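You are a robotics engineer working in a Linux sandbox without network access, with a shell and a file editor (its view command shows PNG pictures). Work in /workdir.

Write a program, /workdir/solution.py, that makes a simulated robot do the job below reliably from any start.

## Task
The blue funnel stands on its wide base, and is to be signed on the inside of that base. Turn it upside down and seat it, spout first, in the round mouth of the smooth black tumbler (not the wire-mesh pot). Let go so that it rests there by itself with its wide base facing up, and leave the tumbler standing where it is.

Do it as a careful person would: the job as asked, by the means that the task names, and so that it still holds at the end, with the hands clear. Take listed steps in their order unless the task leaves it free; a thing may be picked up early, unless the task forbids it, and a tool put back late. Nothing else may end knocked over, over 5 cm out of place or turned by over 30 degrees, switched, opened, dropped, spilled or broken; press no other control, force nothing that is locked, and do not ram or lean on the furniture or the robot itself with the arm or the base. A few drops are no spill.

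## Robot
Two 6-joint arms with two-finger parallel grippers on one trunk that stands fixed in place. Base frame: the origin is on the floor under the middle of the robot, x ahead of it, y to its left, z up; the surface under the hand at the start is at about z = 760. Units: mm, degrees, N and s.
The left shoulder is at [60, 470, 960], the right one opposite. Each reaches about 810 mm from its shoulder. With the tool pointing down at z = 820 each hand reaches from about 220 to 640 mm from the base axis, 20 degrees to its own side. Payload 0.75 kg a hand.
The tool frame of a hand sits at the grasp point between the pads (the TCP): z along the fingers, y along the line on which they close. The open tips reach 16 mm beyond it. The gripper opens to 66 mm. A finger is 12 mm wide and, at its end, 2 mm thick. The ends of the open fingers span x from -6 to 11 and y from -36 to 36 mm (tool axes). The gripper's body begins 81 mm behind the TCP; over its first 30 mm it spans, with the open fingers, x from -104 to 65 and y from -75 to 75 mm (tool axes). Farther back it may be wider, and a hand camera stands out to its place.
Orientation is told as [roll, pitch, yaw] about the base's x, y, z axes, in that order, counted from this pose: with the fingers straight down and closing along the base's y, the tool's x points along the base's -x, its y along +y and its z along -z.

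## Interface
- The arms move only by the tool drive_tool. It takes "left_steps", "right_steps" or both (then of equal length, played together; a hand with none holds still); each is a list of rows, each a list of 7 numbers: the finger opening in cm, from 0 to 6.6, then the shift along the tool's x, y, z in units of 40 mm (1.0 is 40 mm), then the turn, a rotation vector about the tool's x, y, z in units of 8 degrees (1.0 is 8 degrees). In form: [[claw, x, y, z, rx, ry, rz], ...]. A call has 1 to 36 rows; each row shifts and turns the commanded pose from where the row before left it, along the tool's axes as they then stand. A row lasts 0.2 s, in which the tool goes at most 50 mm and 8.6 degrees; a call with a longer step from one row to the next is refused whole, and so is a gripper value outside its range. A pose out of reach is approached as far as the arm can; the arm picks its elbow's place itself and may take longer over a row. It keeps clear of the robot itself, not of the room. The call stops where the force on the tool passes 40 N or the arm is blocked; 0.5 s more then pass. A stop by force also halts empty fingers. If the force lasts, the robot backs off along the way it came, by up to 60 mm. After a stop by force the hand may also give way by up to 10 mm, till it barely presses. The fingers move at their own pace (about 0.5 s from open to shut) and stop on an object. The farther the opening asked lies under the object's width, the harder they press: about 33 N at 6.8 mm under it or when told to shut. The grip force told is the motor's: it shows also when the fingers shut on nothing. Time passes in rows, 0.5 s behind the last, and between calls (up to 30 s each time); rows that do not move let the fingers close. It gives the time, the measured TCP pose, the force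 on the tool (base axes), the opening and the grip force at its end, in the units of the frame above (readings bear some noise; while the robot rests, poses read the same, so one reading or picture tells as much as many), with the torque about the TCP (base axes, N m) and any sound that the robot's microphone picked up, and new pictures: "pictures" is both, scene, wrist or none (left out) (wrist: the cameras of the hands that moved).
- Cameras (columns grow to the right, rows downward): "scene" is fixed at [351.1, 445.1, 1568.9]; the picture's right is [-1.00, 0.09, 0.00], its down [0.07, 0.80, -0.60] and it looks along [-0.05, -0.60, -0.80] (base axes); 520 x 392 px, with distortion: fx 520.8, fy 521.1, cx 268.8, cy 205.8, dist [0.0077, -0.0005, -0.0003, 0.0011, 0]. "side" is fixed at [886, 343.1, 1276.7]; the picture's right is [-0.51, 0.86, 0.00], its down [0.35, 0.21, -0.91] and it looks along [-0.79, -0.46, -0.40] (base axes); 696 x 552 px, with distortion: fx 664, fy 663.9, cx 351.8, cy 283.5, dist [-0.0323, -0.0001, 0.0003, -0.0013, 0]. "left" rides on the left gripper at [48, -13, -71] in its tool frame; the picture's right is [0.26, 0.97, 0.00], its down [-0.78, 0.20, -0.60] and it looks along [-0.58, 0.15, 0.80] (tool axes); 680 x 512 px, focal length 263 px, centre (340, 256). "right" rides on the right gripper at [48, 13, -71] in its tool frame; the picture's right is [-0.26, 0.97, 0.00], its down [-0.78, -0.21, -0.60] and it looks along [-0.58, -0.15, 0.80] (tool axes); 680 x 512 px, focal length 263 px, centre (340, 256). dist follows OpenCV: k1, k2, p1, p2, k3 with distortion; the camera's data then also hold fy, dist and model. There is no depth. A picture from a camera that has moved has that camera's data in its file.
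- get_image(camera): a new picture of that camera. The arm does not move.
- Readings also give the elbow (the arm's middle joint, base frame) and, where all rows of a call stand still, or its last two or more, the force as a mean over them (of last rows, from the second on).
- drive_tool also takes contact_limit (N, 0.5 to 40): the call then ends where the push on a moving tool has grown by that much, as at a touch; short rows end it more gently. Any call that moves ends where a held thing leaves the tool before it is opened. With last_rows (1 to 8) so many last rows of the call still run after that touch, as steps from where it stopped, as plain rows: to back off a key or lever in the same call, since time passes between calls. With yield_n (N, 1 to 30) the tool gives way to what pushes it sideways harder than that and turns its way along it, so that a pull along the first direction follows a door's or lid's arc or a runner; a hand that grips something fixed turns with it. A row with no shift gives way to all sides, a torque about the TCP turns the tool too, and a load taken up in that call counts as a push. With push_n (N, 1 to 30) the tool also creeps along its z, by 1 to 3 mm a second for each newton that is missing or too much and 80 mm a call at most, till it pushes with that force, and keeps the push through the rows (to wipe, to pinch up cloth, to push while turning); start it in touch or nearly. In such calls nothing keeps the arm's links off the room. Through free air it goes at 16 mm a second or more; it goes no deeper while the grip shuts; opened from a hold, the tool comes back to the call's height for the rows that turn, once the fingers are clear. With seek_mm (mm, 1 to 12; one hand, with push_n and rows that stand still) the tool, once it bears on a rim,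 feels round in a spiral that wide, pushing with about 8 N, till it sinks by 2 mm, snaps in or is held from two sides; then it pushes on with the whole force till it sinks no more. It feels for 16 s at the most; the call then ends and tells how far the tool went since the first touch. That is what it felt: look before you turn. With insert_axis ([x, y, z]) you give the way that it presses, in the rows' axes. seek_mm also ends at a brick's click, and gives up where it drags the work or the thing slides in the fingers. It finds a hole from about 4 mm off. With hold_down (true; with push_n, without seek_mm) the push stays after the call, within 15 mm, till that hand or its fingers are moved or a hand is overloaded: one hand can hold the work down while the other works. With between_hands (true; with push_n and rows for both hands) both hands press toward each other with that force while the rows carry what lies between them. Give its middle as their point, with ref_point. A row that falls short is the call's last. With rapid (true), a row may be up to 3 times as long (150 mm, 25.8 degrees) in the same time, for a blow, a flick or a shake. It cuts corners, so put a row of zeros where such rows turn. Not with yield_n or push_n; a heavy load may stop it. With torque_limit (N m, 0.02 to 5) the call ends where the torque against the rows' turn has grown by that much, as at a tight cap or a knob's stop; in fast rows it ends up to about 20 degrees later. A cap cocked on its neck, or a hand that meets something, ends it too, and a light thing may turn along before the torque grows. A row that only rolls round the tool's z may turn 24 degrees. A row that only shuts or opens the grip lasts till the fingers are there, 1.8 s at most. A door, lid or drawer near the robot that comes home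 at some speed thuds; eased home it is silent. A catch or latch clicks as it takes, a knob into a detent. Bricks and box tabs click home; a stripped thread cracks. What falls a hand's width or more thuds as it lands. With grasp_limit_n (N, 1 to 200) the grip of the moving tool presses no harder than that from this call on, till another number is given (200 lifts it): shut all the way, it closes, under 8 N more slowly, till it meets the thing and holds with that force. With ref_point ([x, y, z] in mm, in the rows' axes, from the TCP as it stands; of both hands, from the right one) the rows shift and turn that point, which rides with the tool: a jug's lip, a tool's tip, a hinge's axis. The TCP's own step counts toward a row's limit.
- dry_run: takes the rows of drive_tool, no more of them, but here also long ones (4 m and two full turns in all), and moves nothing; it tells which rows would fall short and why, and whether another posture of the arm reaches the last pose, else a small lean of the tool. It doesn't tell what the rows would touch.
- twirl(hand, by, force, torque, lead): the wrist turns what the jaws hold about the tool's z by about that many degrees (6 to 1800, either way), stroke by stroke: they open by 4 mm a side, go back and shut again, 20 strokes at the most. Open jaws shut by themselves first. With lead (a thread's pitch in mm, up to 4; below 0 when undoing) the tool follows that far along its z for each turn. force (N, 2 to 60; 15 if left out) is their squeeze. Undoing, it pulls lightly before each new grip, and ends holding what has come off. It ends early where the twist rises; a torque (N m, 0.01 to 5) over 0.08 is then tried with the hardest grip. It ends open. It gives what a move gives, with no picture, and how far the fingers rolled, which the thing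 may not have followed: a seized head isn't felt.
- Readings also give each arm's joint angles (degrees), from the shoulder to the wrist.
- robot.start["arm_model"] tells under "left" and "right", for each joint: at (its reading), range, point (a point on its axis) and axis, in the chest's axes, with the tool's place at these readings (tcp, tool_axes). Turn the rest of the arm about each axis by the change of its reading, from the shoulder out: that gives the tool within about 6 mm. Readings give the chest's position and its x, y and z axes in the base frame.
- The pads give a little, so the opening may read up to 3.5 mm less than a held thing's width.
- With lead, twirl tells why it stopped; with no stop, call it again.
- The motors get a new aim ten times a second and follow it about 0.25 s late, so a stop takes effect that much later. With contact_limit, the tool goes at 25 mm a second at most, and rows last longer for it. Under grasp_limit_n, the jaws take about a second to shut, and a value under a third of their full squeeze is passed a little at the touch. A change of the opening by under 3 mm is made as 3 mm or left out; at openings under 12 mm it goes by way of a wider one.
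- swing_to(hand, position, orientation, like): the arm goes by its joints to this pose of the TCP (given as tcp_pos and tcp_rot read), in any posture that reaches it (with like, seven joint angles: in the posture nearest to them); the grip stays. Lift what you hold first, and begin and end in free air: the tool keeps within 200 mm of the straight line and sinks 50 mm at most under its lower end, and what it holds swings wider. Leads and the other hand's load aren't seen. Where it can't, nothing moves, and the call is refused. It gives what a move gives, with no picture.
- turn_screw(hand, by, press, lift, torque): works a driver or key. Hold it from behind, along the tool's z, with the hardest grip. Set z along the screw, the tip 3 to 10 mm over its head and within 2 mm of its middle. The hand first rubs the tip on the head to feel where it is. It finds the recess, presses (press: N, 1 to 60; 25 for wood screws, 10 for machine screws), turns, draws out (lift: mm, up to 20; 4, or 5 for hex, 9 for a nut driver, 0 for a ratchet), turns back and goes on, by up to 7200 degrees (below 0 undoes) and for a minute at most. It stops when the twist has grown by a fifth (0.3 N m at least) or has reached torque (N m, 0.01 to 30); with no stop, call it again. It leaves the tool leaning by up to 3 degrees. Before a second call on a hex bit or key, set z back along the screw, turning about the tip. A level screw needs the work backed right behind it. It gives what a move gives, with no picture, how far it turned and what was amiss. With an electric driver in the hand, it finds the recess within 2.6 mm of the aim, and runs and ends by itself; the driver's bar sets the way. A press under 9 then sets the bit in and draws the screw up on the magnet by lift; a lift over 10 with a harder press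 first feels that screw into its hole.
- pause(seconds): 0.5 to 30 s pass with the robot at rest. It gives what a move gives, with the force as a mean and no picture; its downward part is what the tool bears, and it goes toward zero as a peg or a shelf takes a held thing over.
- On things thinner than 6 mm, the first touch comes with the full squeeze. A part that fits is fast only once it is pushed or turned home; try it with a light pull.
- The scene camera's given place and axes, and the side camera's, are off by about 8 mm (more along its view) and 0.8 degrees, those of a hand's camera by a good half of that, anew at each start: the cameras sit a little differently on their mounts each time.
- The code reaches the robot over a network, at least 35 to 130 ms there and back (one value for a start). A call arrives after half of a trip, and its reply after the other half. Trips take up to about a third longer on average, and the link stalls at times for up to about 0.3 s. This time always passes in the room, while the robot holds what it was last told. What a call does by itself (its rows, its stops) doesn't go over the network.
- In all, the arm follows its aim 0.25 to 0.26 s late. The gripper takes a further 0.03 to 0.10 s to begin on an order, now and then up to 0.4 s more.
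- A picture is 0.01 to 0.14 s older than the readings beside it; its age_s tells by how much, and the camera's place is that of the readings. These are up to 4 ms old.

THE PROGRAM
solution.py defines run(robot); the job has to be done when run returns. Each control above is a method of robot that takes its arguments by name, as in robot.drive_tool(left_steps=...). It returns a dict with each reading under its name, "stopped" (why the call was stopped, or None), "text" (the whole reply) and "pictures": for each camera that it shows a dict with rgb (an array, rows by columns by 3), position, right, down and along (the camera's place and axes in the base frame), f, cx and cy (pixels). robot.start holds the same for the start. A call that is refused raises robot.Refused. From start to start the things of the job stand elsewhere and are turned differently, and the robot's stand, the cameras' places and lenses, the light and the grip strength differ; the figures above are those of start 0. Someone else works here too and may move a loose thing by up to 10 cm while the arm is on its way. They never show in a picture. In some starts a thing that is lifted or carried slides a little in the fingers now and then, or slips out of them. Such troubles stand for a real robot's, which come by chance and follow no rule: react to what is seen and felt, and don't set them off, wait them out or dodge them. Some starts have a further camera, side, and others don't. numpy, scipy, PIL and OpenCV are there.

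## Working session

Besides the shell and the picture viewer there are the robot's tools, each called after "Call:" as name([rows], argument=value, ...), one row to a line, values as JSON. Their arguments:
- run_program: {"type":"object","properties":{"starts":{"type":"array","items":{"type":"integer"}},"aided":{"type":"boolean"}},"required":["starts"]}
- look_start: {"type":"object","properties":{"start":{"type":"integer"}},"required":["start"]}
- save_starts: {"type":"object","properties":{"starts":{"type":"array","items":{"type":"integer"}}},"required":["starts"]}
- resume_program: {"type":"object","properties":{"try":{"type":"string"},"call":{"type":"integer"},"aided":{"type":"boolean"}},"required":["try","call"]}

Start 0 reads:
t: 0.0
left_tcp_pos: [259.2, 130.2, 1118.1]
left_tcp_rot: [0.6, 0.3, 0.0]
left_force: [0.1, -0.5, 0.8]
left_ft_torque: [-0.03, 0.0, 0.01]
left_finger_gap: 65.9
left_grasp_force: 0.1
left_joint angles: [59.6, 8.8, 0.0, 67.6, 0.0, 104.3, 59.5]
left_elbow: [112.8, 380.1, 1246.9]
right_tcp_pos: [266.4, -114.5, 1111.7]
right_tcp_rot: [-0.6, 0.3, 0.0]
right_force: [-0.2, 0.6, 0.0]
right_ft_torque: [0.0, 0.06, -0.02]
right_finger_gap: 65.9
right_grasp_force: 0.1
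right_joint angles: [59.9, 12.2, 0.0, 64.1, 0.0, 104.3, 59.8]
right_elbow: [120.9, -364.9, 1241.0]
chest position: [0.0, 0.1, 960.0]
chest axes: [[1.0, 0.0, 0.0], [0.0, 1.0, 0.0], [0.0, 0.0, 1.0]]
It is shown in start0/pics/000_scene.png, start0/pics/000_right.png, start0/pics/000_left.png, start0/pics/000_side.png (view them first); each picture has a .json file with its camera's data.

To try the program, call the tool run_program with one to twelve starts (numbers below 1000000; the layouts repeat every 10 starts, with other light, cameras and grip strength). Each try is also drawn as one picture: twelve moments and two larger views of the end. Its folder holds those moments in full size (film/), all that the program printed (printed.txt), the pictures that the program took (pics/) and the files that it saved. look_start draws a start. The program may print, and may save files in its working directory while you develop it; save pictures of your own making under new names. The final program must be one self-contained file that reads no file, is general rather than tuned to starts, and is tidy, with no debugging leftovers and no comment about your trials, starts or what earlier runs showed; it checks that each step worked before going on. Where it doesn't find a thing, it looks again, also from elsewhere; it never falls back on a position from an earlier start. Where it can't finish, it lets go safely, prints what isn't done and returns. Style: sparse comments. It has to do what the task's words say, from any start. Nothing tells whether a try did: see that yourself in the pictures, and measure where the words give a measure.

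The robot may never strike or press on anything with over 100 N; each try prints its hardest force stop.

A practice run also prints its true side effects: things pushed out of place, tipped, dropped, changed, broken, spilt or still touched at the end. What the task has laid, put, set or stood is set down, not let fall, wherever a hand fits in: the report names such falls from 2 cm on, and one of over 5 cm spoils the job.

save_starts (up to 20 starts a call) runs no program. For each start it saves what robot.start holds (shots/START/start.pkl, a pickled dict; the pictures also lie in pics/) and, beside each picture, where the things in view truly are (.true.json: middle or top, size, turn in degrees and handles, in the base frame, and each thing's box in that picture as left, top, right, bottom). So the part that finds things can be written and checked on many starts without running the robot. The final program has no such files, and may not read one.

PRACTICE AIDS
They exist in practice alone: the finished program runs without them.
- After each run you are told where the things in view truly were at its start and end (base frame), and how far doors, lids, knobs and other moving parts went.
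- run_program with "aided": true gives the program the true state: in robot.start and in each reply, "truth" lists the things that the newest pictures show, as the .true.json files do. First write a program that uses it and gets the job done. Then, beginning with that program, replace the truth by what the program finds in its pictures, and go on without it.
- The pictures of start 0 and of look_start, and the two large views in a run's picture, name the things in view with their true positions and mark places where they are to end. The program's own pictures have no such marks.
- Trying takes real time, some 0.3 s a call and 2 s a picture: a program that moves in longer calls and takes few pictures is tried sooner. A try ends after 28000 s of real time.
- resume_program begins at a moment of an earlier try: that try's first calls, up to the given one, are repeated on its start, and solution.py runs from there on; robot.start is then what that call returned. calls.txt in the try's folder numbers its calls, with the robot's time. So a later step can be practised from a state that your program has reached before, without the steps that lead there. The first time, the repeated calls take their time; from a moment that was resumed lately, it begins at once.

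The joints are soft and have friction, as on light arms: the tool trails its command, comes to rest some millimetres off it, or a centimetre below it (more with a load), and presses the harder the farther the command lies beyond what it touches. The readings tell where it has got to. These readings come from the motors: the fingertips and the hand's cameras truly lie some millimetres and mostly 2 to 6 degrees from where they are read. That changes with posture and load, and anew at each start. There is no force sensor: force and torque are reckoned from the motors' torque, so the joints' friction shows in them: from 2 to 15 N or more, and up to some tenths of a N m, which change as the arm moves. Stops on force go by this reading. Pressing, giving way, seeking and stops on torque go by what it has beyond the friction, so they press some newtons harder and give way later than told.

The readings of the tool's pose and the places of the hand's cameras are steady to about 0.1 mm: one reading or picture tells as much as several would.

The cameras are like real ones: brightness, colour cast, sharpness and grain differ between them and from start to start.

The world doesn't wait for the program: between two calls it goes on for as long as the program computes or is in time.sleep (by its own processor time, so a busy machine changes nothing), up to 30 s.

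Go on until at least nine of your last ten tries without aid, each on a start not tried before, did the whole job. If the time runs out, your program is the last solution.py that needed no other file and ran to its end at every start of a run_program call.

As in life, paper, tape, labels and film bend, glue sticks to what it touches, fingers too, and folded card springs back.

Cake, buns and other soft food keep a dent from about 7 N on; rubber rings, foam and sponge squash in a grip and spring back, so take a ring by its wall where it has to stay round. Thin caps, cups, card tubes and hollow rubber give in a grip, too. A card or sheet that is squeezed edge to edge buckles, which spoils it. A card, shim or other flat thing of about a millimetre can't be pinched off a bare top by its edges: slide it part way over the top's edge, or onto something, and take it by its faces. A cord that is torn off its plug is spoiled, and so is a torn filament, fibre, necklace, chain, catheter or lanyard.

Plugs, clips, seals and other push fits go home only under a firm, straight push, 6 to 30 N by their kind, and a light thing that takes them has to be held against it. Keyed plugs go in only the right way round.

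```bash
cd /workdir; ls -laR . | head -50; cat start0/pics/*.json; nproc; python3 -c "import cv2, scipy, numpy; print(cv2.__version__, scipy.__version__, numpy.__version__)"
```

```text
.:
total 16
drwxr-xr-x  4 agent agent 4096 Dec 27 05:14 .
drwxr-xr-x 22 root  root  4096 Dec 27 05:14 ..
drwxr-xr-x  2 agent agent 4096 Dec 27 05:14 pics
drwxr-xr-x  3 agent agent 4096 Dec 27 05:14 start0

./pics:
total 8
drwxr-xr-x 2 agent agent 4096 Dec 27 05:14 .
drwxr-xr-x 4 agent agent 4096 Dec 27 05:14 ..

./start0:
total 12
drwxr-xr-x 3 agent agent 4096 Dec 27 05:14 .
drwxr-xr-x 4 agent agent 4096 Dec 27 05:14 ..
drwxr-xr-x 2 agent agent 4096 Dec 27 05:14 pics

./start0/pics:
total 1740
drwxr-xr-x 2 agent agent   4096 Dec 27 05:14 .
drwxr-xr-x 3 agent agent   4096 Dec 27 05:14 ..
-rw-r--r-- 1 agent agent    196 Jan  1  1970 000_left.json
-rw-r--r-- 1 agent agent 467956 Jan  1  1970 000_left.png
-rw-r--r-- 1 agent agent    197 Jan  1  1970 000_right.json
-rw-r--r-- 1 agent agent 459687 Jan  1  1970 000_right.png
-rw-r--r-- 1 agent agent    273 Jan  1  1970 000_scene.json
-rw-r--r-- 1 agent agent 275475 Jan  1  1970 000_scene.png
-rw-r--r-- 1 agent agent    275 Jan  1  1970 000_side.json
-rw-r--r-- 1 agent agent 543105 Jan  1  1970 000_side.png
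{"position": [212.1, 116.6, 1188.1], "right": [-0.2547, 0.9669, 0.0121], "down": [0.7794, 0.1979, 0.5946], "along": [0.5725, 0.1608, -0.8039], "f": 262.8, "cx": 340.0, "cy": 256.0, "age_s": 0.022}{"position": [219.5, -100.2, 1182.6], "right": [0.2561, 0.9667, -0.01], "down": [0.7781, -0.1999, 0.5955], "along": [0.5736, -0.1603, -0.8033], "f": 262.8, "cx": 340.0, "cy": 256.0, "age_s": 0.041}{"position": [351.1, 445.1, 1568.9], "right": [-0.9959, 0.091, 0.0], "down": [0.0729, 0.7975, -0.599], "along": [-0.0545, -0.5965, -0.8008], "f": 520.8, "cx": 268.8, "cy": 205.8, "fy": 521.1, "dist": [0.0077, -0.0005, -0.0003, 0.0011, 0], "model": "radial", "age_s": 0.042}{"position": [886.0, 343.1, 1276.7], "right": [-0.507, 0.8619, 0.0], "down": [0.3487, 0.2051, -0.9145], "along": [-0.7883, -0.4637, -0.4045], "f": 664.0, "cx": 351.8, "cy": 283.5, "fy": 663.9, "dist": [-0.0323, -0.0001, 0.0003, -0.0013, 0], "model": "radial", "age_s": 0.046}2
4.12.0 1.16.1 2.3.5
```

View /workdir/start0/pics/000_scene.png

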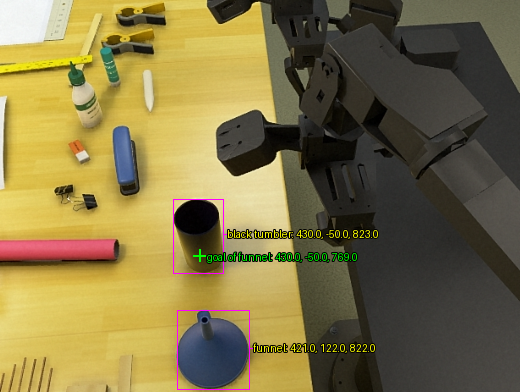

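View /workdir/start0/pics/000_side.png

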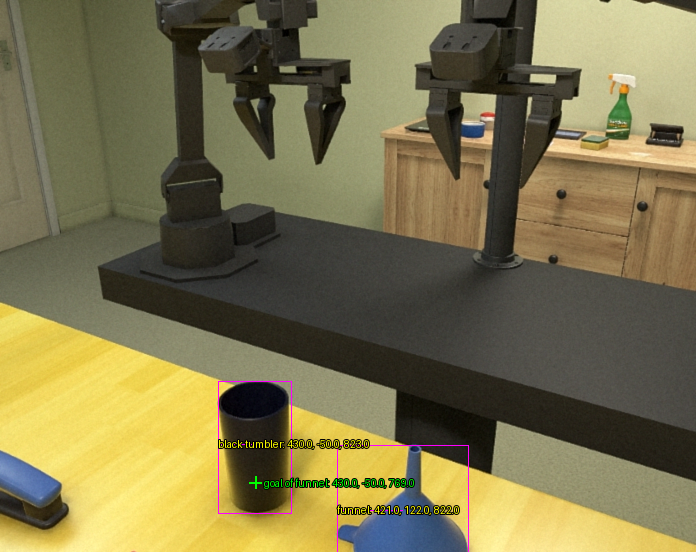

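View /workdir/start0/pics/000_left.png

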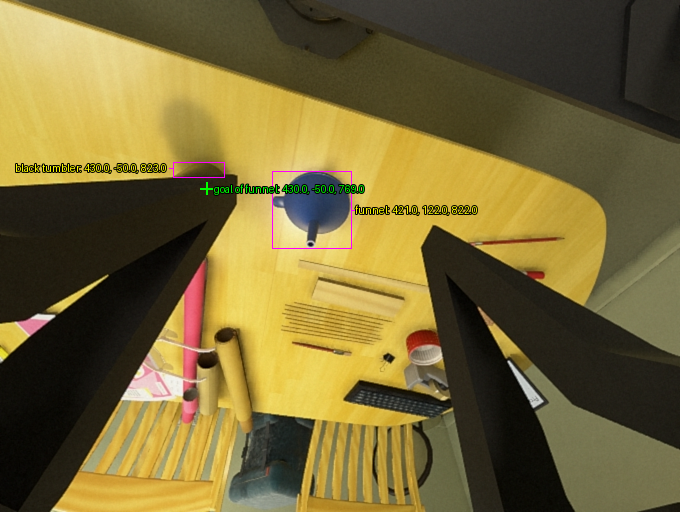

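View /workdir/start0/pics/000_right.png

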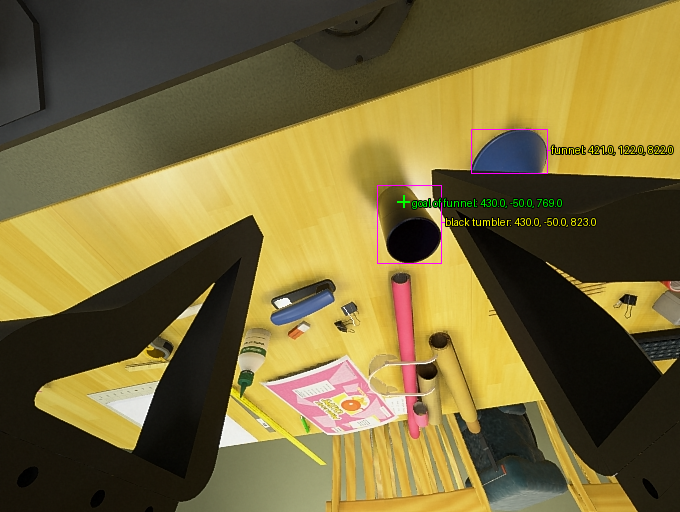

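Call:
save_starts(starts=[0,1,2,3,4,5,6,7,8,9,10,11,12,13,14,15,16,17,18,19])

```text
shots/0: start.pkl, pics/000_scene.true.json, pics/000_right.true.json, pics/000_left.true.json, pics/000_side.true.json
shots/1: start.pkl, pics/000_scene.true.json, pics/000_right.true.json, pics/000_left.true.json, pics/000_side.true.json
shots/2: start.pkl, pics/000_scene.true.json, pics/000_right.true.json, pics/000_left.true.json, pics/000_side.true.json
shots/3: start.pkl, pics/000_scene.true.json, pics/000_right.true.json, pics/000_left.true.json, pics/000_side.true.json
shots/4: start.pkl, pics/000_scene.true.json, pics/000_right.true.json, pics/000_left.true.json, pics/000_side.true.json
shots/5: start.pkl, pics/000_scene.true.json, pics/000_right.true.json, pics/000_left.true.json, pics/000_side.true.json
shots/6: start.pkl, pics/000_scene.true.json, pics/000_right.true.json, pics/000_left.true.json, pics/000_side.true.json
shots/7: start.pkl, pics/000_scene.true.json, pics/000_right.true.json, pics/000_left.true.json, pics/000_side.true.json
shots/8: start.pkl, pics/000_scene.true.json, pics/000_right.true.json, pics/000_left.true.json, pics/000_side.true.json
shots/9: start.pkl, pics/000_scene.true.json, pics/000_right.true.json, pics/000_left.true.json, pics/000_side.true.json
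shots/10: start.pkl, pics/000_scene.true.json, pics/000_right.true.json, pics/000_left.true.json, pics/000_side.true.json
shots/11: start.pkl, pics/000_scene.true.json, pics/000_right.true.json, pics/000_left.true.json, pics/000_side.true.json
shots/12: start.pkl, pics/000_scene.true.json, pics/000_right.true.json, pics/000_left.true.json, pics/000_side.true.json
shots/13: start.pkl, pics/000_scene.true.json, pics/000_right.true.json, pics/000_left.true.json, pics/000_side.true.json
shots/14: start.pkl, pics/000_scene.true.json, pics/000_right.true.json, pics/000_left.true.json, pics/000_side.true.json
shots/15: start.pkl, pics/000_scene.true.json, pics/000_right.true.json, pics/000_left.true.json, pics/000_side.true.json
shots/16: start.pkl, pics/000_scene.true.json, pics/000_right.true.json, pics/000_left.true.json, pics/000_side.true.json
shots/17: start.pkl, pics/000_scene.true.json, pics/000_right.true.json, pics/000_left.true.json, pics/000_side.true.json
shots/18: start.pkl, pics/000_scene.true.json, pics/000_right.true.json, pics/000_left.true.json, pics/000_side.true.json
shots/19: start.pkl, pics/000_scene.true.json, pics/000_right.true.json, pics/000_left.true.json, pics/000_side.true.json
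```

```bash
cd /workdir; ls shots/0 shots/0/pics; cat shots/0/pics/000_scene.true.json; echo; cat shots/0/pics/000_left.true.json; echo; python3 -c "
import pickle,pprint
import numpy as np
d=pickle.load(open('shots/0/start.pkl','rb'))
for k,v in d.items():
    if k=='pictures':
        for c,p in v.items(): print(c,{a:(b if a!='rgb' else b.shape) for a,b in p.items()})
    else: print(k, ':', v)
"
```

```text
shots/0:
pics
start.pkl

shots/0/pics:
000_left.json
000_left.png
000_left.true.json
000_right.json
000_right.png
000_right.true.json
000_scene.json
000_scene.png
000_scene.true.json
000_side.json
000_side.png
000_side.true.json
{"time_s": 0.0, "things": [{"name": "funnel", "centre": [421.0, 122.0, 822.0], "size": [135.0, 115.0, 125.0], "yaw": -78.0, "tilt": 0, "foot_top_z": [760.0, 885.0], "box": [177, 310, 249, 389]}, {"name": "black tumbler", "centre": [430.0, -50.0, 823.0], "size": [74.0, 72.0, 125.0], "yaw": 90.0, "tilt": 0, "foot_top_z": [760.0, 885.0], "box": [173, 199, 223, 273]}]}
{"time_s": 0.0, "things": [{"name": "funnel", "centre": [421.0, 122.0, 822.0], "size": [135.0, 115.0, 125.0], "yaw": -78.0, "tilt": 0, "foot_top_z": [760.0, 885.0], "box": [272, 171, 351, 248]}, {"name": "black tumbler", "centre": [430.0, -50.0, 823.0], "size": [74.0, 72.0, 125.0], "yaw": 90.0, "tilt": 0, "foot_top_z": [760.0, 885.0], "box": [173, 162, 224, 177]}]}
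stopped : None
text : t: 0.0
left_tcp_pos: [259.2, 130.2, 1118.1]
left_tcp_rot: [0.6, 0.3, 0.0]
left_force: [0.1, -0.5, 0.8]
left_ft_torque: [-0.03, 0.0, 0.01]
left_finger_gap: 65.9
left_grasp_force: 0.1
left_joint angles: [59.6, 8.8, 0.0, 67.6, 0.0, 104.3, 59.5]
left_elbow: [112.8, 380.1, 1246.9]
right_tcp_pos: [266.4, -114.5, 1111.7]
right_tcp_rot: [-0.6, 0.3, 0.0]
right_force: [-0.2, 0.6, 0.0]
right_ft_torque: [0.0, 0.06, -0.02]
right_finger_gap: 65.9
right_grasp_force: 0.1
right_joint angles: [59.9, 12.2, 0.0, 64.1, 0.0, 104.3, 59.8]
right_elbow: [120.9, -364.9, 1241.0]
chest position: [0.0, 0.1, 960.0]
chest axes: [[1.0, 0.0, 0.0], [0.0, 1.0, 0.0], [0.0, 0.0, 1.0]]
t : 0.0
left_tcp_pos : [259.2, 130.2, 1118.1]
left_tcp_rot : [0.6, 0.3, 0.0]
left_force : [0.1, -0.5, 0.8]
left_ft_torque : [-0.03, 0.0, 0.01]
left_finger_gap : 65.9
left_grasp_force : 0.1
left_joint angles : [59.6, 8.8, 0.0, 67.6, 0.0, 104.3, 59.5]
left_elbow : [112.8, 380.1, 1246.9]
right_tcp_pos : [266.4, -114.5, 1111.7]
right_tcp_rot : [-0.6, 0.3, 0.0]
right_force : [-0.2, 0.6, 0.0]
right_ft_torque : [0.0, 0.06, -0.02]
right_finger_gap : 65.9
right_grasp_force : 0.1
right_joint angles : [59.9, 12.2, 0.0, 64.1, 0.0, 104.3, 59.8]
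right_elbow : [120.9, -364.9, 1241.0]
chest position : [0.0, 0.1, 960.0]
chest axes : [[1.0, 0.0, 0.0], [0.0, 1.0, 0.0], [0.0, 0.0, 1.0]]
scene {'position': array([ 351.1,  445.1, 1568.9]), 'right': array([-0.9959,  0.091 ,  0.    ]), 'down': array([ 0.0729,  0.7975, -0.599 ]), 'along': array([-0.0545, -0.5965, -0.8008]), 'f': 520.8, 'cx': 268.8, 'cy': 205.8, 'fy': 521.1, 'dist': array([ 0.0077, -0.0005, -0.0003,  0.0011,  0.    ]), 'model': 'radial', 'age_s': 0.042, 'rgb': (392, 520, 3)}
right {'position': array([ 219.5, -100.2, 1182.6]), 'right': array([ 0.2561,  0.9667, -0.01  ]), 'down': array([ 0.7781, -0.1999,  0.5955]), 'along': array([ 0.5736, -0.1603, -0.8033]), 'f': 262.8, 'cx': 340.0, 'cy': 256.0, 'age_s': 0.041, 'rgb': (512, 680, 3)}
left {'position': array([ 212.1,  116.6, 1188.1]), 'right': array([-0.2547,  0.9669,  0.0121]), 'down': array([0.7794, 0.1979, 0.5946]), 'along': array([ 0.5725,  0.1608, -0.8039]), 'f': 262.8, 'cx': 340.0, 'cy': 256.0, 'age_s': 0.022, 'rgb': (512, 680, 3)}
side {'position': array([ 886. ,  343.1, 1276.7]), 'right': array([-0.507 ,  0.8619,  0.    ]), 'down': array([ 0.3487,  0.2051, -0.9145]), 'along': array([-0.7883, -0.4637, -0.4045]), 'f': 664.0, 'cx': 351.8, 'cy': 283.5, 'fy': 663.9, 'dist': array([-0.0323, -0.0001,  0.0003, -0.0013,  0.    ]), 'model': 'radial', 'age_s': 0.046, 'rgb': (552, 696, 3)}
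arm_model : {'left': {'at': [59.62, 8.83, 0.0, 67.58, 0.03, 104.32, 59.54], 'range': [[-175.0, 175.0], [-104.0, 70.0], [0.0, 0.0], [2.0, 178.0], [-175.0, 175.0], [-105.0, 126.0], [-175.0, 175.0]], 'point': [[60.0, 470.0, -48.0], [60.0, 470.0, 0.0], [60.0, 470.0, 0.0], [113.0, 379.5, 287.3], [211.4, 211.8, 334.3], [260.5, 128.0, 357.8], [259.8, 129.1, 253.1]], 'axis': [[0.0, 0.0, -1.0], [0.8627, 0.5058, 0.0], [0.0, 0.0, 0.0], [0.8627, 0.5058, 0.0], [-0.4916, 0.8385, -0.235], [0.8627, 0.5057, -0.0005], [0.0068, -0.0107, 0.9999]], 'slides': [False, False, False, False, False, False, False], 'tcp': [259.2, 130.1, 158.1], 'tool_axes': [[-1.0, 0.0007, 0.006], [0.0008, 0.9999, 0.0107], [-0.006, 0.0107, -0.9999]]}, 'right': {'at': [59.86, 12.22, 0.0, 64.08, -0.02, 104.33, 59.79], 'range': [[-175.0, 175.0], [-104.0, 70.0], [0.0, 0.0], [2.0, 178.0], [-175.0, 175.0], [-105.0, 126.0], [-175.0, 175.0]], 'point': [[60.0, -470.0, -48.1], [60.0, -470.0, 0.0], [60.0, -470.0, 0.0], [121.1, -364.7, 280.6], [218.7, -196.7, 327.9], [267.4, -112.7, 351.6], [266.9, -113.7, 246.9]], 'axis': [[0.0, 0.0, 1.0], [-0.8648, 0.502, 0.0], [0.0, 0.0, 0.0], [-0.8648, 0.502, 0.0], [0.4878, 0.8403, 0.2368], [-0.8648, 0.5021, -0.0004], [-0.0053, -0.0098, -0.9999]], 'slides': [False, False, False, False, False, False, False], 'tcp': [266.5, -114.6, 151.9], 'tool_axes': [[-1.0, -0.0005, 0.0045], [-0.0005, 1.0, -0.0098], [-0.0045, -0.0098, -0.9999]]}}
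```

```bash
cd /workdir; cat > show.py <<'E'
import pickle, json, numpy as np, cv2, sys, os
from PIL import Image
for s in range(20):
    d=pickle.load(open(f'shots/{s}/start.pkl','rb'))
    th={}
    for c in d['pictures']:
        for t in json.load(open(f'shots/{s}/pics/000_{c}.true.json'))['things']:
            th[t['name']]=t
    print(s, list(d['pictures']), d['left_tcp_pos'], d['right_tcp_pos'], d['chest position'], 'scene',d['pictures']['scene']['position'], d['pictures']['scene']['rgb'].shape)
    for t in th.values(): print('    ',t['name'],t['centre'],t['size'],t['yaw'],t['foot_top_z'])
for g in range(0,20,5):
    rows=[]
    for s in range(g,g+5):
        d=pickle.load(open(f'shots/{s}/start.pkl','rb'))
        ims=[]
        for c in ['scene','left','right','side']:
            if c in d['pictures']: ims.append(cv2.resize(d['pictures'][c]['rgb'],(480,360),interpolation=cv2.INTER_AREA))
            else: ims.append(np.zeros((360,480,3),np.uint8))
        rows.append(np.hstack(ims))
    Image.fromarray(np.vstack(rows)).save(f'pics/m{g}.png')
E
python3 show.py
```

```text
0 ['scene', 'right', 'left', 'side'] [259.2, 130.2, 1118.1] [266.4, -114.5, 1111.7] [0.0, 0.1, 960.0] scene [ 351.1  445.1 1568.9] (392, 520, 3)
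     funnel [421.0, 122.0, 822.0] [135.0, 115.0, 125.0] -78.0 [760.0, 885.0]
     black tumbler [430.0, -50.0, 823.0] [74.0, 72.0, 125.0] 90.0 [760.0, 885.0]
1 ['scene', 'right', 'left', 'side'] [356.7, 219.7, 1071.9] [281.1, -73.3, 1108.1] [0.1, 0.1, 960.0] scene [ 925.9  222.2 1484.7] (392, 520, 3)
     funnel [471.0, 205.0, 822.0] [135.0, 115.0, 125.0] -75.0 [760.0, 885.0]
     black tumbler [480.0, -100.0, 823.0] [74.0, 72.0, 125.0] 90.0 [760.0, 885.0]
     pencil [440.0, 460.0, 764.0] [172.0, 8.0, 8.0] 110.0 [760.0, 768.0]
     spare slat [605.0, 220.0, 762.0] [292.0, 20.0, 3.0] 91.0 [760.0, 763.0]
     marker pen [511.0, 495.0, 769.0] [18.0, 19.0, 122.0] -76.0 [760.0, 778.0]
     scrap board [665.0, 220.0, 766.0] [200.0, 60.0, 12.0] 88.0 [760.0, 772.0]
2 ['scene', 'right', 'left', 'side'] [310.2, 172.3, 1122.6] [286.7, -40.9, 1070.0] [-0.1, -0.2, 960.1] scene [ 689.1 -491.1 1871.9] (392, 520, 3)
     funnel [473.0, 220.0, 822.0] [135.0, 115.0, 125.0] 114.0 [760.0, 885.0]
     black tumbler [480.0, -50.0, 823.0] [74.0, 72.0, 125.0] 90.0 [760.0, 885.0]
3 ['scene', 'right', 'left', 'side'] [273.7, 97.0, 1112.1] [261.9, -124.6, 1071.2] [0.2, 0.1, 960.0] scene [ 856.6   76.7 1488.9] (392, 520, 3)
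     funnel [402.0, 79.0, 822.0] [135.0, 115.0, 125.0] 13.0 [760.0, 885.0]
     black tumbler [480.0, -100.0, 823.0] [74.0, 72.0, 125.0] 90.0 [760.0, 885.0]
4 ['scene', 'right', 'left', 'side'] [278.3, 84.0, 1071.2] [302.6, -184.3, 1106.9] [0.1, 0.0, 960.0] scene [ 932.7  382.3 1788.6] (392, 520, 3)
     funnel [366.0, 76.0, 822.0] [135.0, 115.0, 125.0] -165.0 [760.0, 885.0]
     black tumbler [430.0, -250.0, 823.0] [74.0, 72.0, 125.0] 90.0 [760.0, 885.0]
     pencil [390.0, 310.0, 764.0] [172.0, 8.0, 8.0] 110.0 [760.0, 768.0]
     spare slat [555.0, 70.0, 762.0] [292.0, 20.0, 3.0] 91.0 [760.0, 763.0]
     marker pen [461.0, 345.0, 769.0] [18.0, 19.0, 122.0] -76.0 [760.0, 778.0]
5 ['scene', 'right', 'left', 'side'] [317.7, 158.5, 1071.2] [274.7, -94.1, 1071.2] [0.1, -0.1, 960.1] scene [ 950.6  201.  1490.1] (392, 520, 3)
     funnel [520.0, 189.0, 822.0] [135.0, 115.0, 125.0] 71.0 [760.0, 885.0]
     black tumbler [530.0, -50.0, 823.0] [74.0, 72.0, 125.0] 90.0 [760.0, 885.0]
6 ['scene', 'right', 'left', 'side'] [329.7, 258.1, 1072.9] [289.2, -23.9, 1069.8] [-0.0, -0.2, 960.2] scene [ 794.8  133.8 1502.3] (392, 520, 3)
     funnel [329.0, 170.0, 822.0] [135.0, 115.0, 125.0] -122.0 [760.0, 885.0]
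     black tumbler [430.0, 0.0, 823.0] [74.0, 72.0, 125.0] 90.0 [760.0, 885.0]
     spare slat [555.0, 320.0, 762.0] [292.0, 20.0, 3.0] 91.0 [760.0, 763.0]
     scrap board [615.0, 320.0, 766.0] [200.0, 60.0, 12.0] 88.0 [760.0, 772.0]
     pencil [390.0, 560.0, 764.0] [172.0, 8.0, 8.0] 110.0 [760.0, 768.0]Traceback (most recent call last):
  File "/workdir/show.py", line 10, in <module>
    for t in th.values(): print('    ',t['name'],t['centre'],t['size'],t['yaw'],t['foot_top_z'])
                                                             ~^^^^^^^^
KeyError: 'size'
```

```bash
cd /workdir; sed -i "s/print('    ',t\['name'\],t\['centre'\],t\['size'\],t\['yaw'\],t\['foot_top_z'\])/print('    ',t['name'],t.get('centre'),t.get('size'),t.get('yaw'),t.get('foot_top_z'), '' if 'size' in t else t)/" show.py; python3 show.py
```

```text
0 ['scene', 'right', 'left', 'side'] [259.2, 130.2, 1118.1] [266.4, -114.5, 1111.7] [0.0, 0.1, 960.0] scene [ 351.1  445.1 1568.9] (392, 520, 3)
     funnel [421.0, 122.0, 822.0] [135.0, 115.0, 125.0] -78.0 [760.0, 885.0] 
     black tumbler [430.0, -50.0, 823.0] [74.0, 72.0, 125.0] 90.0 [760.0, 885.0] 
1 ['scene', 'right', 'left', 'side'] [356.7, 219.7, 1071.9] [281.1, -73.3, 1108.1] [0.1, 0.1, 960.0] scene [ 925.9  222.2 1484.7] (392, 520, 3)
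     funnel [471.0, 205.0, 822.0] [135.0, 115.0, 125.0] -75.0 [760.0, 885.0] 
     black tumbler [480.0, -100.0, 823.0] [74.0, 72.0, 125.0] 90.0 [760.0, 885.0] 
     pencil [440.0, 460.0, 764.0] [172.0, 8.0, 8.0] 110.0 [760.0, 768.0] 
     spare slat [605.0, 220.0, 762.0] [292.0, 20.0, 3.0] 91.0 [760.0, 763.0] 
     marker pen [511.0, 495.0, 769.0] [18.0, 19.0, 122.0] -76.0 [760.0, 778.0] 
     scrap board [665.0, 220.0, 766.0] [200.0, 60.0, 12.0] 88.0 [760.0, 772.0] 
2 ['scene', 'right', 'left', 'side'] [310.2, 172.3, 1122.6] [286.7, -40.9, 1070.0] [-0.1, -0.2, 960.1] scene [ 689.1 -491.1 1871.9] (392, 520, 3)
     funnel [473.0, 220.0, 822.0] [135.0, 115.0, 125.0] 114.0 [760.0, 885.0] 
     black tumbler [480.0, -50.0, 823.0] [74.0, 72.0, 125.0] 90.0 [760.0, 885.0] 
3 ['scene', 'right', 'left', 'side'] [273.7, 97.0, 1112.1] [261.9, -124.6, 1071.2] [0.2, 0.1, 960.0] scene [ 856.6   76.7 1488.9] (392, 520, 3)
     funnel [402.0, 79.0, 822.0] [135.0, 115.0, 125.0] 13.0 [760.0, 885.0] 
     black tumbler [480.0, -100.0, 823.0] [74.0, 72.0, 125.0] 90.0 [760.0, 885.0] 
4 ['scene', 'right', 'left', 'side'] [278.3, 84.0, 1071.2] [302.6, -184.3, 1106.9] [0.1, 0.0, 960.0] scene [ 932.7  382.3 1788.6] (392, 520, 3)
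     funnel [366.0, 76.0, 822.0] [135.0, 115.0, 125.0] -165.0 [760.0, 885.0] 
     black tumbler [430.0, -250.0, 823.0] [74.0, 72.0, 125.0] 90.0 [760.0, 885.0] 
     pencil [390.0, 310.0, 764.0] [172.0, 8.0, 8.0] 110.0 [760.0, 768.0] 
     spare slat [555.0, 70.0, 762.0] [292.0, 20.0, 3.0] 91.0 [760.0, 763.0] 
     marker pen [461.0, 345.0, 769.0] [18.0, 19.0, 122.0] -76.0 [760.0, 778.0] 
5 ['scene', 'right', 'left', 'side'] [317.7, 158.5, 1071.2] [274.7, -94.1, 1071.2] [0.1, -0.1, 960.1] scene [ 950.6  201.  1490.1] (392, 520, 3)
     funnel [520.0, 189.0, 822.0] [135.0, 115.0, 125.0] 71.0 [760.0, 885.0] 
     black tumbler [530.0, -50.0, 823.0] [74.0, 72.0, 125.0] 90.0 [760.0, 885.0] 
6 ['scene', 'right', 'left', 'side'] [329.7, 258.1, 1072.9] [289.2, -23.9, 1069.8] [-0.0, -0.2, 960.2] scene [ 794.8  133.8 1502.3] (392, 520, 3)
     funnel [329.0, 170.0, 822.0] [135.0, 115.0, 125.0] -122.0 [760.0, 885.0] 
     black tumbler [430.0, 0.0, 823.0] [74.0, 72.0, 125.0] 90.0 [760.0, 885.0] 
     spare slat [555.0, 320.0, 762.0] [292.0, 20.0, 3.0] 91.0 [760.0, 763.0] 
     scrap board [615.0, 320.0, 766.0] [200.0, 60.0, 12.0] 88.0 [760.0, 772.0] 
     pencil [390.0, 560.0, 764.0] [172.0, 8.0, 8.0] 110.0 [760.0, 768.0] 
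     stapler arm [585.0, -229.0, 801.0] None None None {'name': 'stapler arm', 'centre': [585.0, -229.0, 801.0], 'handles': [[591.0, -270.0, 816.0]], 'moves': 'turns', 'axis': [0.99, 0.14, 0.0], 'pivot': [577.0, -172.0, 784.0], 'now': -0.0, 'shut_open': [0.0, 9.0], 'box': [418, 551, 466, 571]}
7 ['scene', 'right', 'left', 'side'] [265.5, 117.9, 1092.8] [273.6, -95.3, 1109.3] [0.2, -0.2, 960.0] scene [ 935.5   66.7 1428.9] (392, 520, 3)
     funnel [456.0, 152.0, 822.0] [135.0, 115.0, 125.0] 104.0 [760.0, 885.0] 
     black tumbler [430.0, -50.0, 823.0] [74.0, 72.0, 125.0] 90.0 [760.0, 885.0] 
8 ['scene', 'right', 'left', 'side'] [316.7, 160.3, 1071.2] [285.9, -48.7, 1070.1] [0.1, -0.1, 960.0] scene [ 740.8  465.6 1534. ] (392, 520, 3)
     funnel [505.0, 210.0, 822.0] [135.0, 115.0, 125.0] -97.0 [760.0, 885.0] 
     black tumbler [530.0, -50.0, 823.0] [74.0, 72.0, 125.0] 90.0 [760.0, 885.0] 
9 ['scene', 'right', 'left', 'side'] [272.7, 99.7, 1071.2] [269.9, -106.0, 1071.7] [-0.0, 0.1, 960.0] scene [ 627.5 -470.9 1446.1] (392, 520, 3)
     funnel [416.0, 91.0, 822.0] [135.0, 115.0, 125.0] 85.0 [760.0, 885.0] 
     black tumbler [530.0, -50.0, 823.0] [74.0, 72.0, 125.0] 90.0 [760.0, 885.0] 
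10 ['scene', 'right', 'left', 'side'] [301.5, 186.6, 1112.4] [269.5, -107.3, 1071.4] [0.0, -0.0, 960.0] scene [8.5180e+02 6.0000e-01 1.4566e+03] (392, 520, 3)
     funnel [421.0, 122.0, 822.0] [135.0, 115.0, 125.0] -78.0 [760.0, 885.0] 
     black tumbler [430.0, -50.0, 823.0] [74.0, 72.0, 125.0] 90.0 [760.0, 885.0] 
     spare slat [555.0, 270.0, 762.0] [292.0, 20.0, 3.0] 91.0 [760.0, 763.0] 
11 ['scene', 'right', 'left', 'side'] [313.5, 165.5, 1071.8] [273.8, -95.0, 1071.0] [-0.1, 0.2, 960.1] scene [ 986.5  124.  1427.4] (392, 520, 3)
     funnel [471.0, 205.0, 822.0] [135.0, 115.0, 125.0] -75.0 [760.0, 885.0] 
     black tumbler [480.0, -100.0, 823.0] [74.0, 72.0, 125.0] 90.0 [760.0, 885.0] 
     spare slat [605.0, 220.0, 762.0] [292.0, 20.0, 3.0] 91.0 [760.0, 763.0] 
     pencil [440.0, 460.0, 764.0] [172.0, 8.0, 8.0] 110.0 [760.0, 768.0] 
12 ['scene', 'right', 'left', 'side'] [315.1, 163.1, 1103.3] [283.4, -58.5, 1069.9] [-0.1, -0.2, 960.2] scene [ 546.1 -319.8 1595. ] (392, 520, 3)
     funnel [473.0, 220.0, 822.0] [135.0, 115.0, 125.0] 114.0 [760.0, 885.0] 
     black tumbler [480.0, -50.0, 823.0] [74.0, 72.0, 125.0] 90.0 [760.0, 885.0] 
13 ['scene', 'right', 'left', 'side'] [273.8, 96.1, 1070.6] [272.5, -99.8, 1102.0] [0.0, -0.0, 960.0] scene [ 644.6 -466.  1444.4] (392, 520, 3)
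     funnel [402.0, 79.0, 822.0] [135.0, 115.0, 125.0] 13.0 [760.0, 885.0] 
     black tumbler [480.0, -100.0, 823.0] [74.0, 72.0, 125.0] 90.0 [760.0, 885.0] 
14 ['scene', 'right', 'left', 'side'] [281.6, 70.1, 1070.3] [345.6, -235.9, 1072.1] [-0.1, -0.1, 959.9] scene [ 376.8  504.9 1487.5] (392, 520, 3)
     funnel [366.0, 76.0, 822.0] [135.0, 115.0, 125.0] -165.0 [760.0, 885.0] 
     black tumbler [430.0, -250.0, 823.0] [74.0, 72.0, 125.0] 90.0 [760.0, 885.0] 
     pencil [390.0, 310.0, 764.0] [172.0, 8.0, 8.0] 110.0 [760.0, 768.0] 
     spare slat [555.0, 70.0, 762.0] [292.0, 20.0, 3.0] 91.0 [760.0, 763.0] 
     stapler arm [585.0, -479.0, 801.0] None None None {'name': 'stapler arm', 'centre': [585.0, -479.0, 801.0], 'handles': [[591.0, -520.0, 816.0]], 'moves': 'turns', 'axis': [0.99, 0.14, 0.0], 'pivot': [577.0, -422.0, 784.0], 'now': -0.0, 'shut_open': [0.0, 9.0], 'box': [-8, 397, 75, 434]}
     marker pen [461.0, 345.0, 769.0] [18.0, 19.0, 122.0] -76.0 [760.0, 778.0] 
15 ['scene', 'right', 'left', 'side'] [294.7, 750.1, 1085.0] [283.2, -65.8, 1070.2] [0.0, -0.0, 959.9] scene [ 897.   624.4 1739. ] (392, 520, 3)
     funnel [520.0, 190.0, 822.0] [135.0, 115.0, 125.0] 71.0 [760.0, 885.0] 
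     black tumbler [530.0, -50.0, 823.0] [74.0, 72.0, 125.0] 90.0 [760.0, 885.0] 
     marker cap [549.0, 594.0, 769.0] [18.0, 17.0, 38.0] -76.0 [760.0, 778.0] 
16 ['scene', 'right', 'left', 'side'] [292.4, 200.6, 1112.2] [281.2, -69.9, 1070.4] [-0.1, -0.0, 960.0] scene [ 682.9  545.6 1379.8] (392, 520, 3)
     funnel [329.0, 170.0, 822.0] [135.0, 115.0, 125.0] -122.0 [760.0, 885.0] 
     black tumbler [430.0, 0.0, 823.0] [74.0, 72.0, 125.0] 90.0 [760.0, 885.0] 
     stapler arm [585.0, -229.0, 801.0] None None None {'name': 'stapler arm', 'centre': [585.0, -229.0, 801.0], 'handles': [[591.0, -270.0, 816.0]], 'moves': 'turns', 'axis': [0.99, 0.14, 0.0], 'pivot': [577.0, -172.0, 784.0], 'now': -0.0, 'shut_open': [0.0, 9.0], 'box': [323, 292, 369, 324]}
     stapler [585.0, -230.0, 776.0] [150.0, 38.0, 32.0] 98.0 [760.0, 792.0] 
17 ['scene', 'right', 'left', 'side'] [306.2, 178.1, 1070.9] [269.4, -106.5, 1071.1] [-0.0, -0.1, 960.0] scene [ 926.1  -70.  1413.8] (392, 520, 3)
     funnel [456.0, 152.0, 822.0] [135.0, 115.0, 125.0] 104.0 [760.0, 885.0] 
     black tumbler [430.0, -50.0, 823.0] [74.0, 72.0, 125.0] 90.0 [760.0, 885.0] 
     spare slat [555.0, 270.0, 762.0] [292.0, 20.0, 3.0] 91.0 [760.0, 763.0] 
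     scrap board [615.0, 270.0, 766.0] [200.0, 60.0, 12.0] 88.0 [760.0, 772.0] 
     stapler arm [585.0, -278.0, 801.0] None None None {'name': 'stapler arm', 'centre': [585.0, -278.0, 801.0], 'handles': [[591.0, -319.0, 816.0]], 'moves': 'turns', 'axis': [0.99, 0.14, 0.0], 'pivot': [577.0, -221.0, 784.0], 'now': -0.0, 'shut_open': [0.0, 9.0], 'box': [207, 331, 240, 380]}
18 ['scene', 'right', 'left', 'side'] [372.4, 281.5, 1071.5] [285.4, -52.4, 1070.1] [-0.1, 0.0, 960.2] scene [1088.  -238.4 1768.6] (392, 520, 3)
     funnel [505.0, 210.0, 822.0] [135.0, 115.0, 125.0] -97.0 [760.0, 885.0] 
     black tumbler [530.0, -50.0, 823.0] [74.0, 72.0, 125.0] 90.0 [760.0, 885.0] 
     pencil [490.0, 510.0, 764.0] [172.0, 8.0, 8.0] 110.0 [760.0, 768.0] 
     spare slat [655.0, 270.0, 762.0] [292.0, 20.0, 3.0] 91.0 [760.0, 763.0] 
     marker pen [561.0, 545.0, 769.0] [18.0, 19.0, 122.0] -76.0 [760.0, 778.0] 
19 ['scene', 'right', 'left', 'side'] [270.3, 104.2, 1070.6] [267.8, -111.6, 1071.9] [-0.1, 0.2, 960.2] scene [ 966.1 -112.3 1366.7] (392, 520, 3)
     funnel [416.0, 91.0, 822.0] [135.0, 115.0, 125.0] 85.0 [760.0, 885.0] 
     black tumbler [530.0, -50.0, 823.0] [74.0, 72.0, 125.0] 90.0 [760.0, 885.0] 
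```

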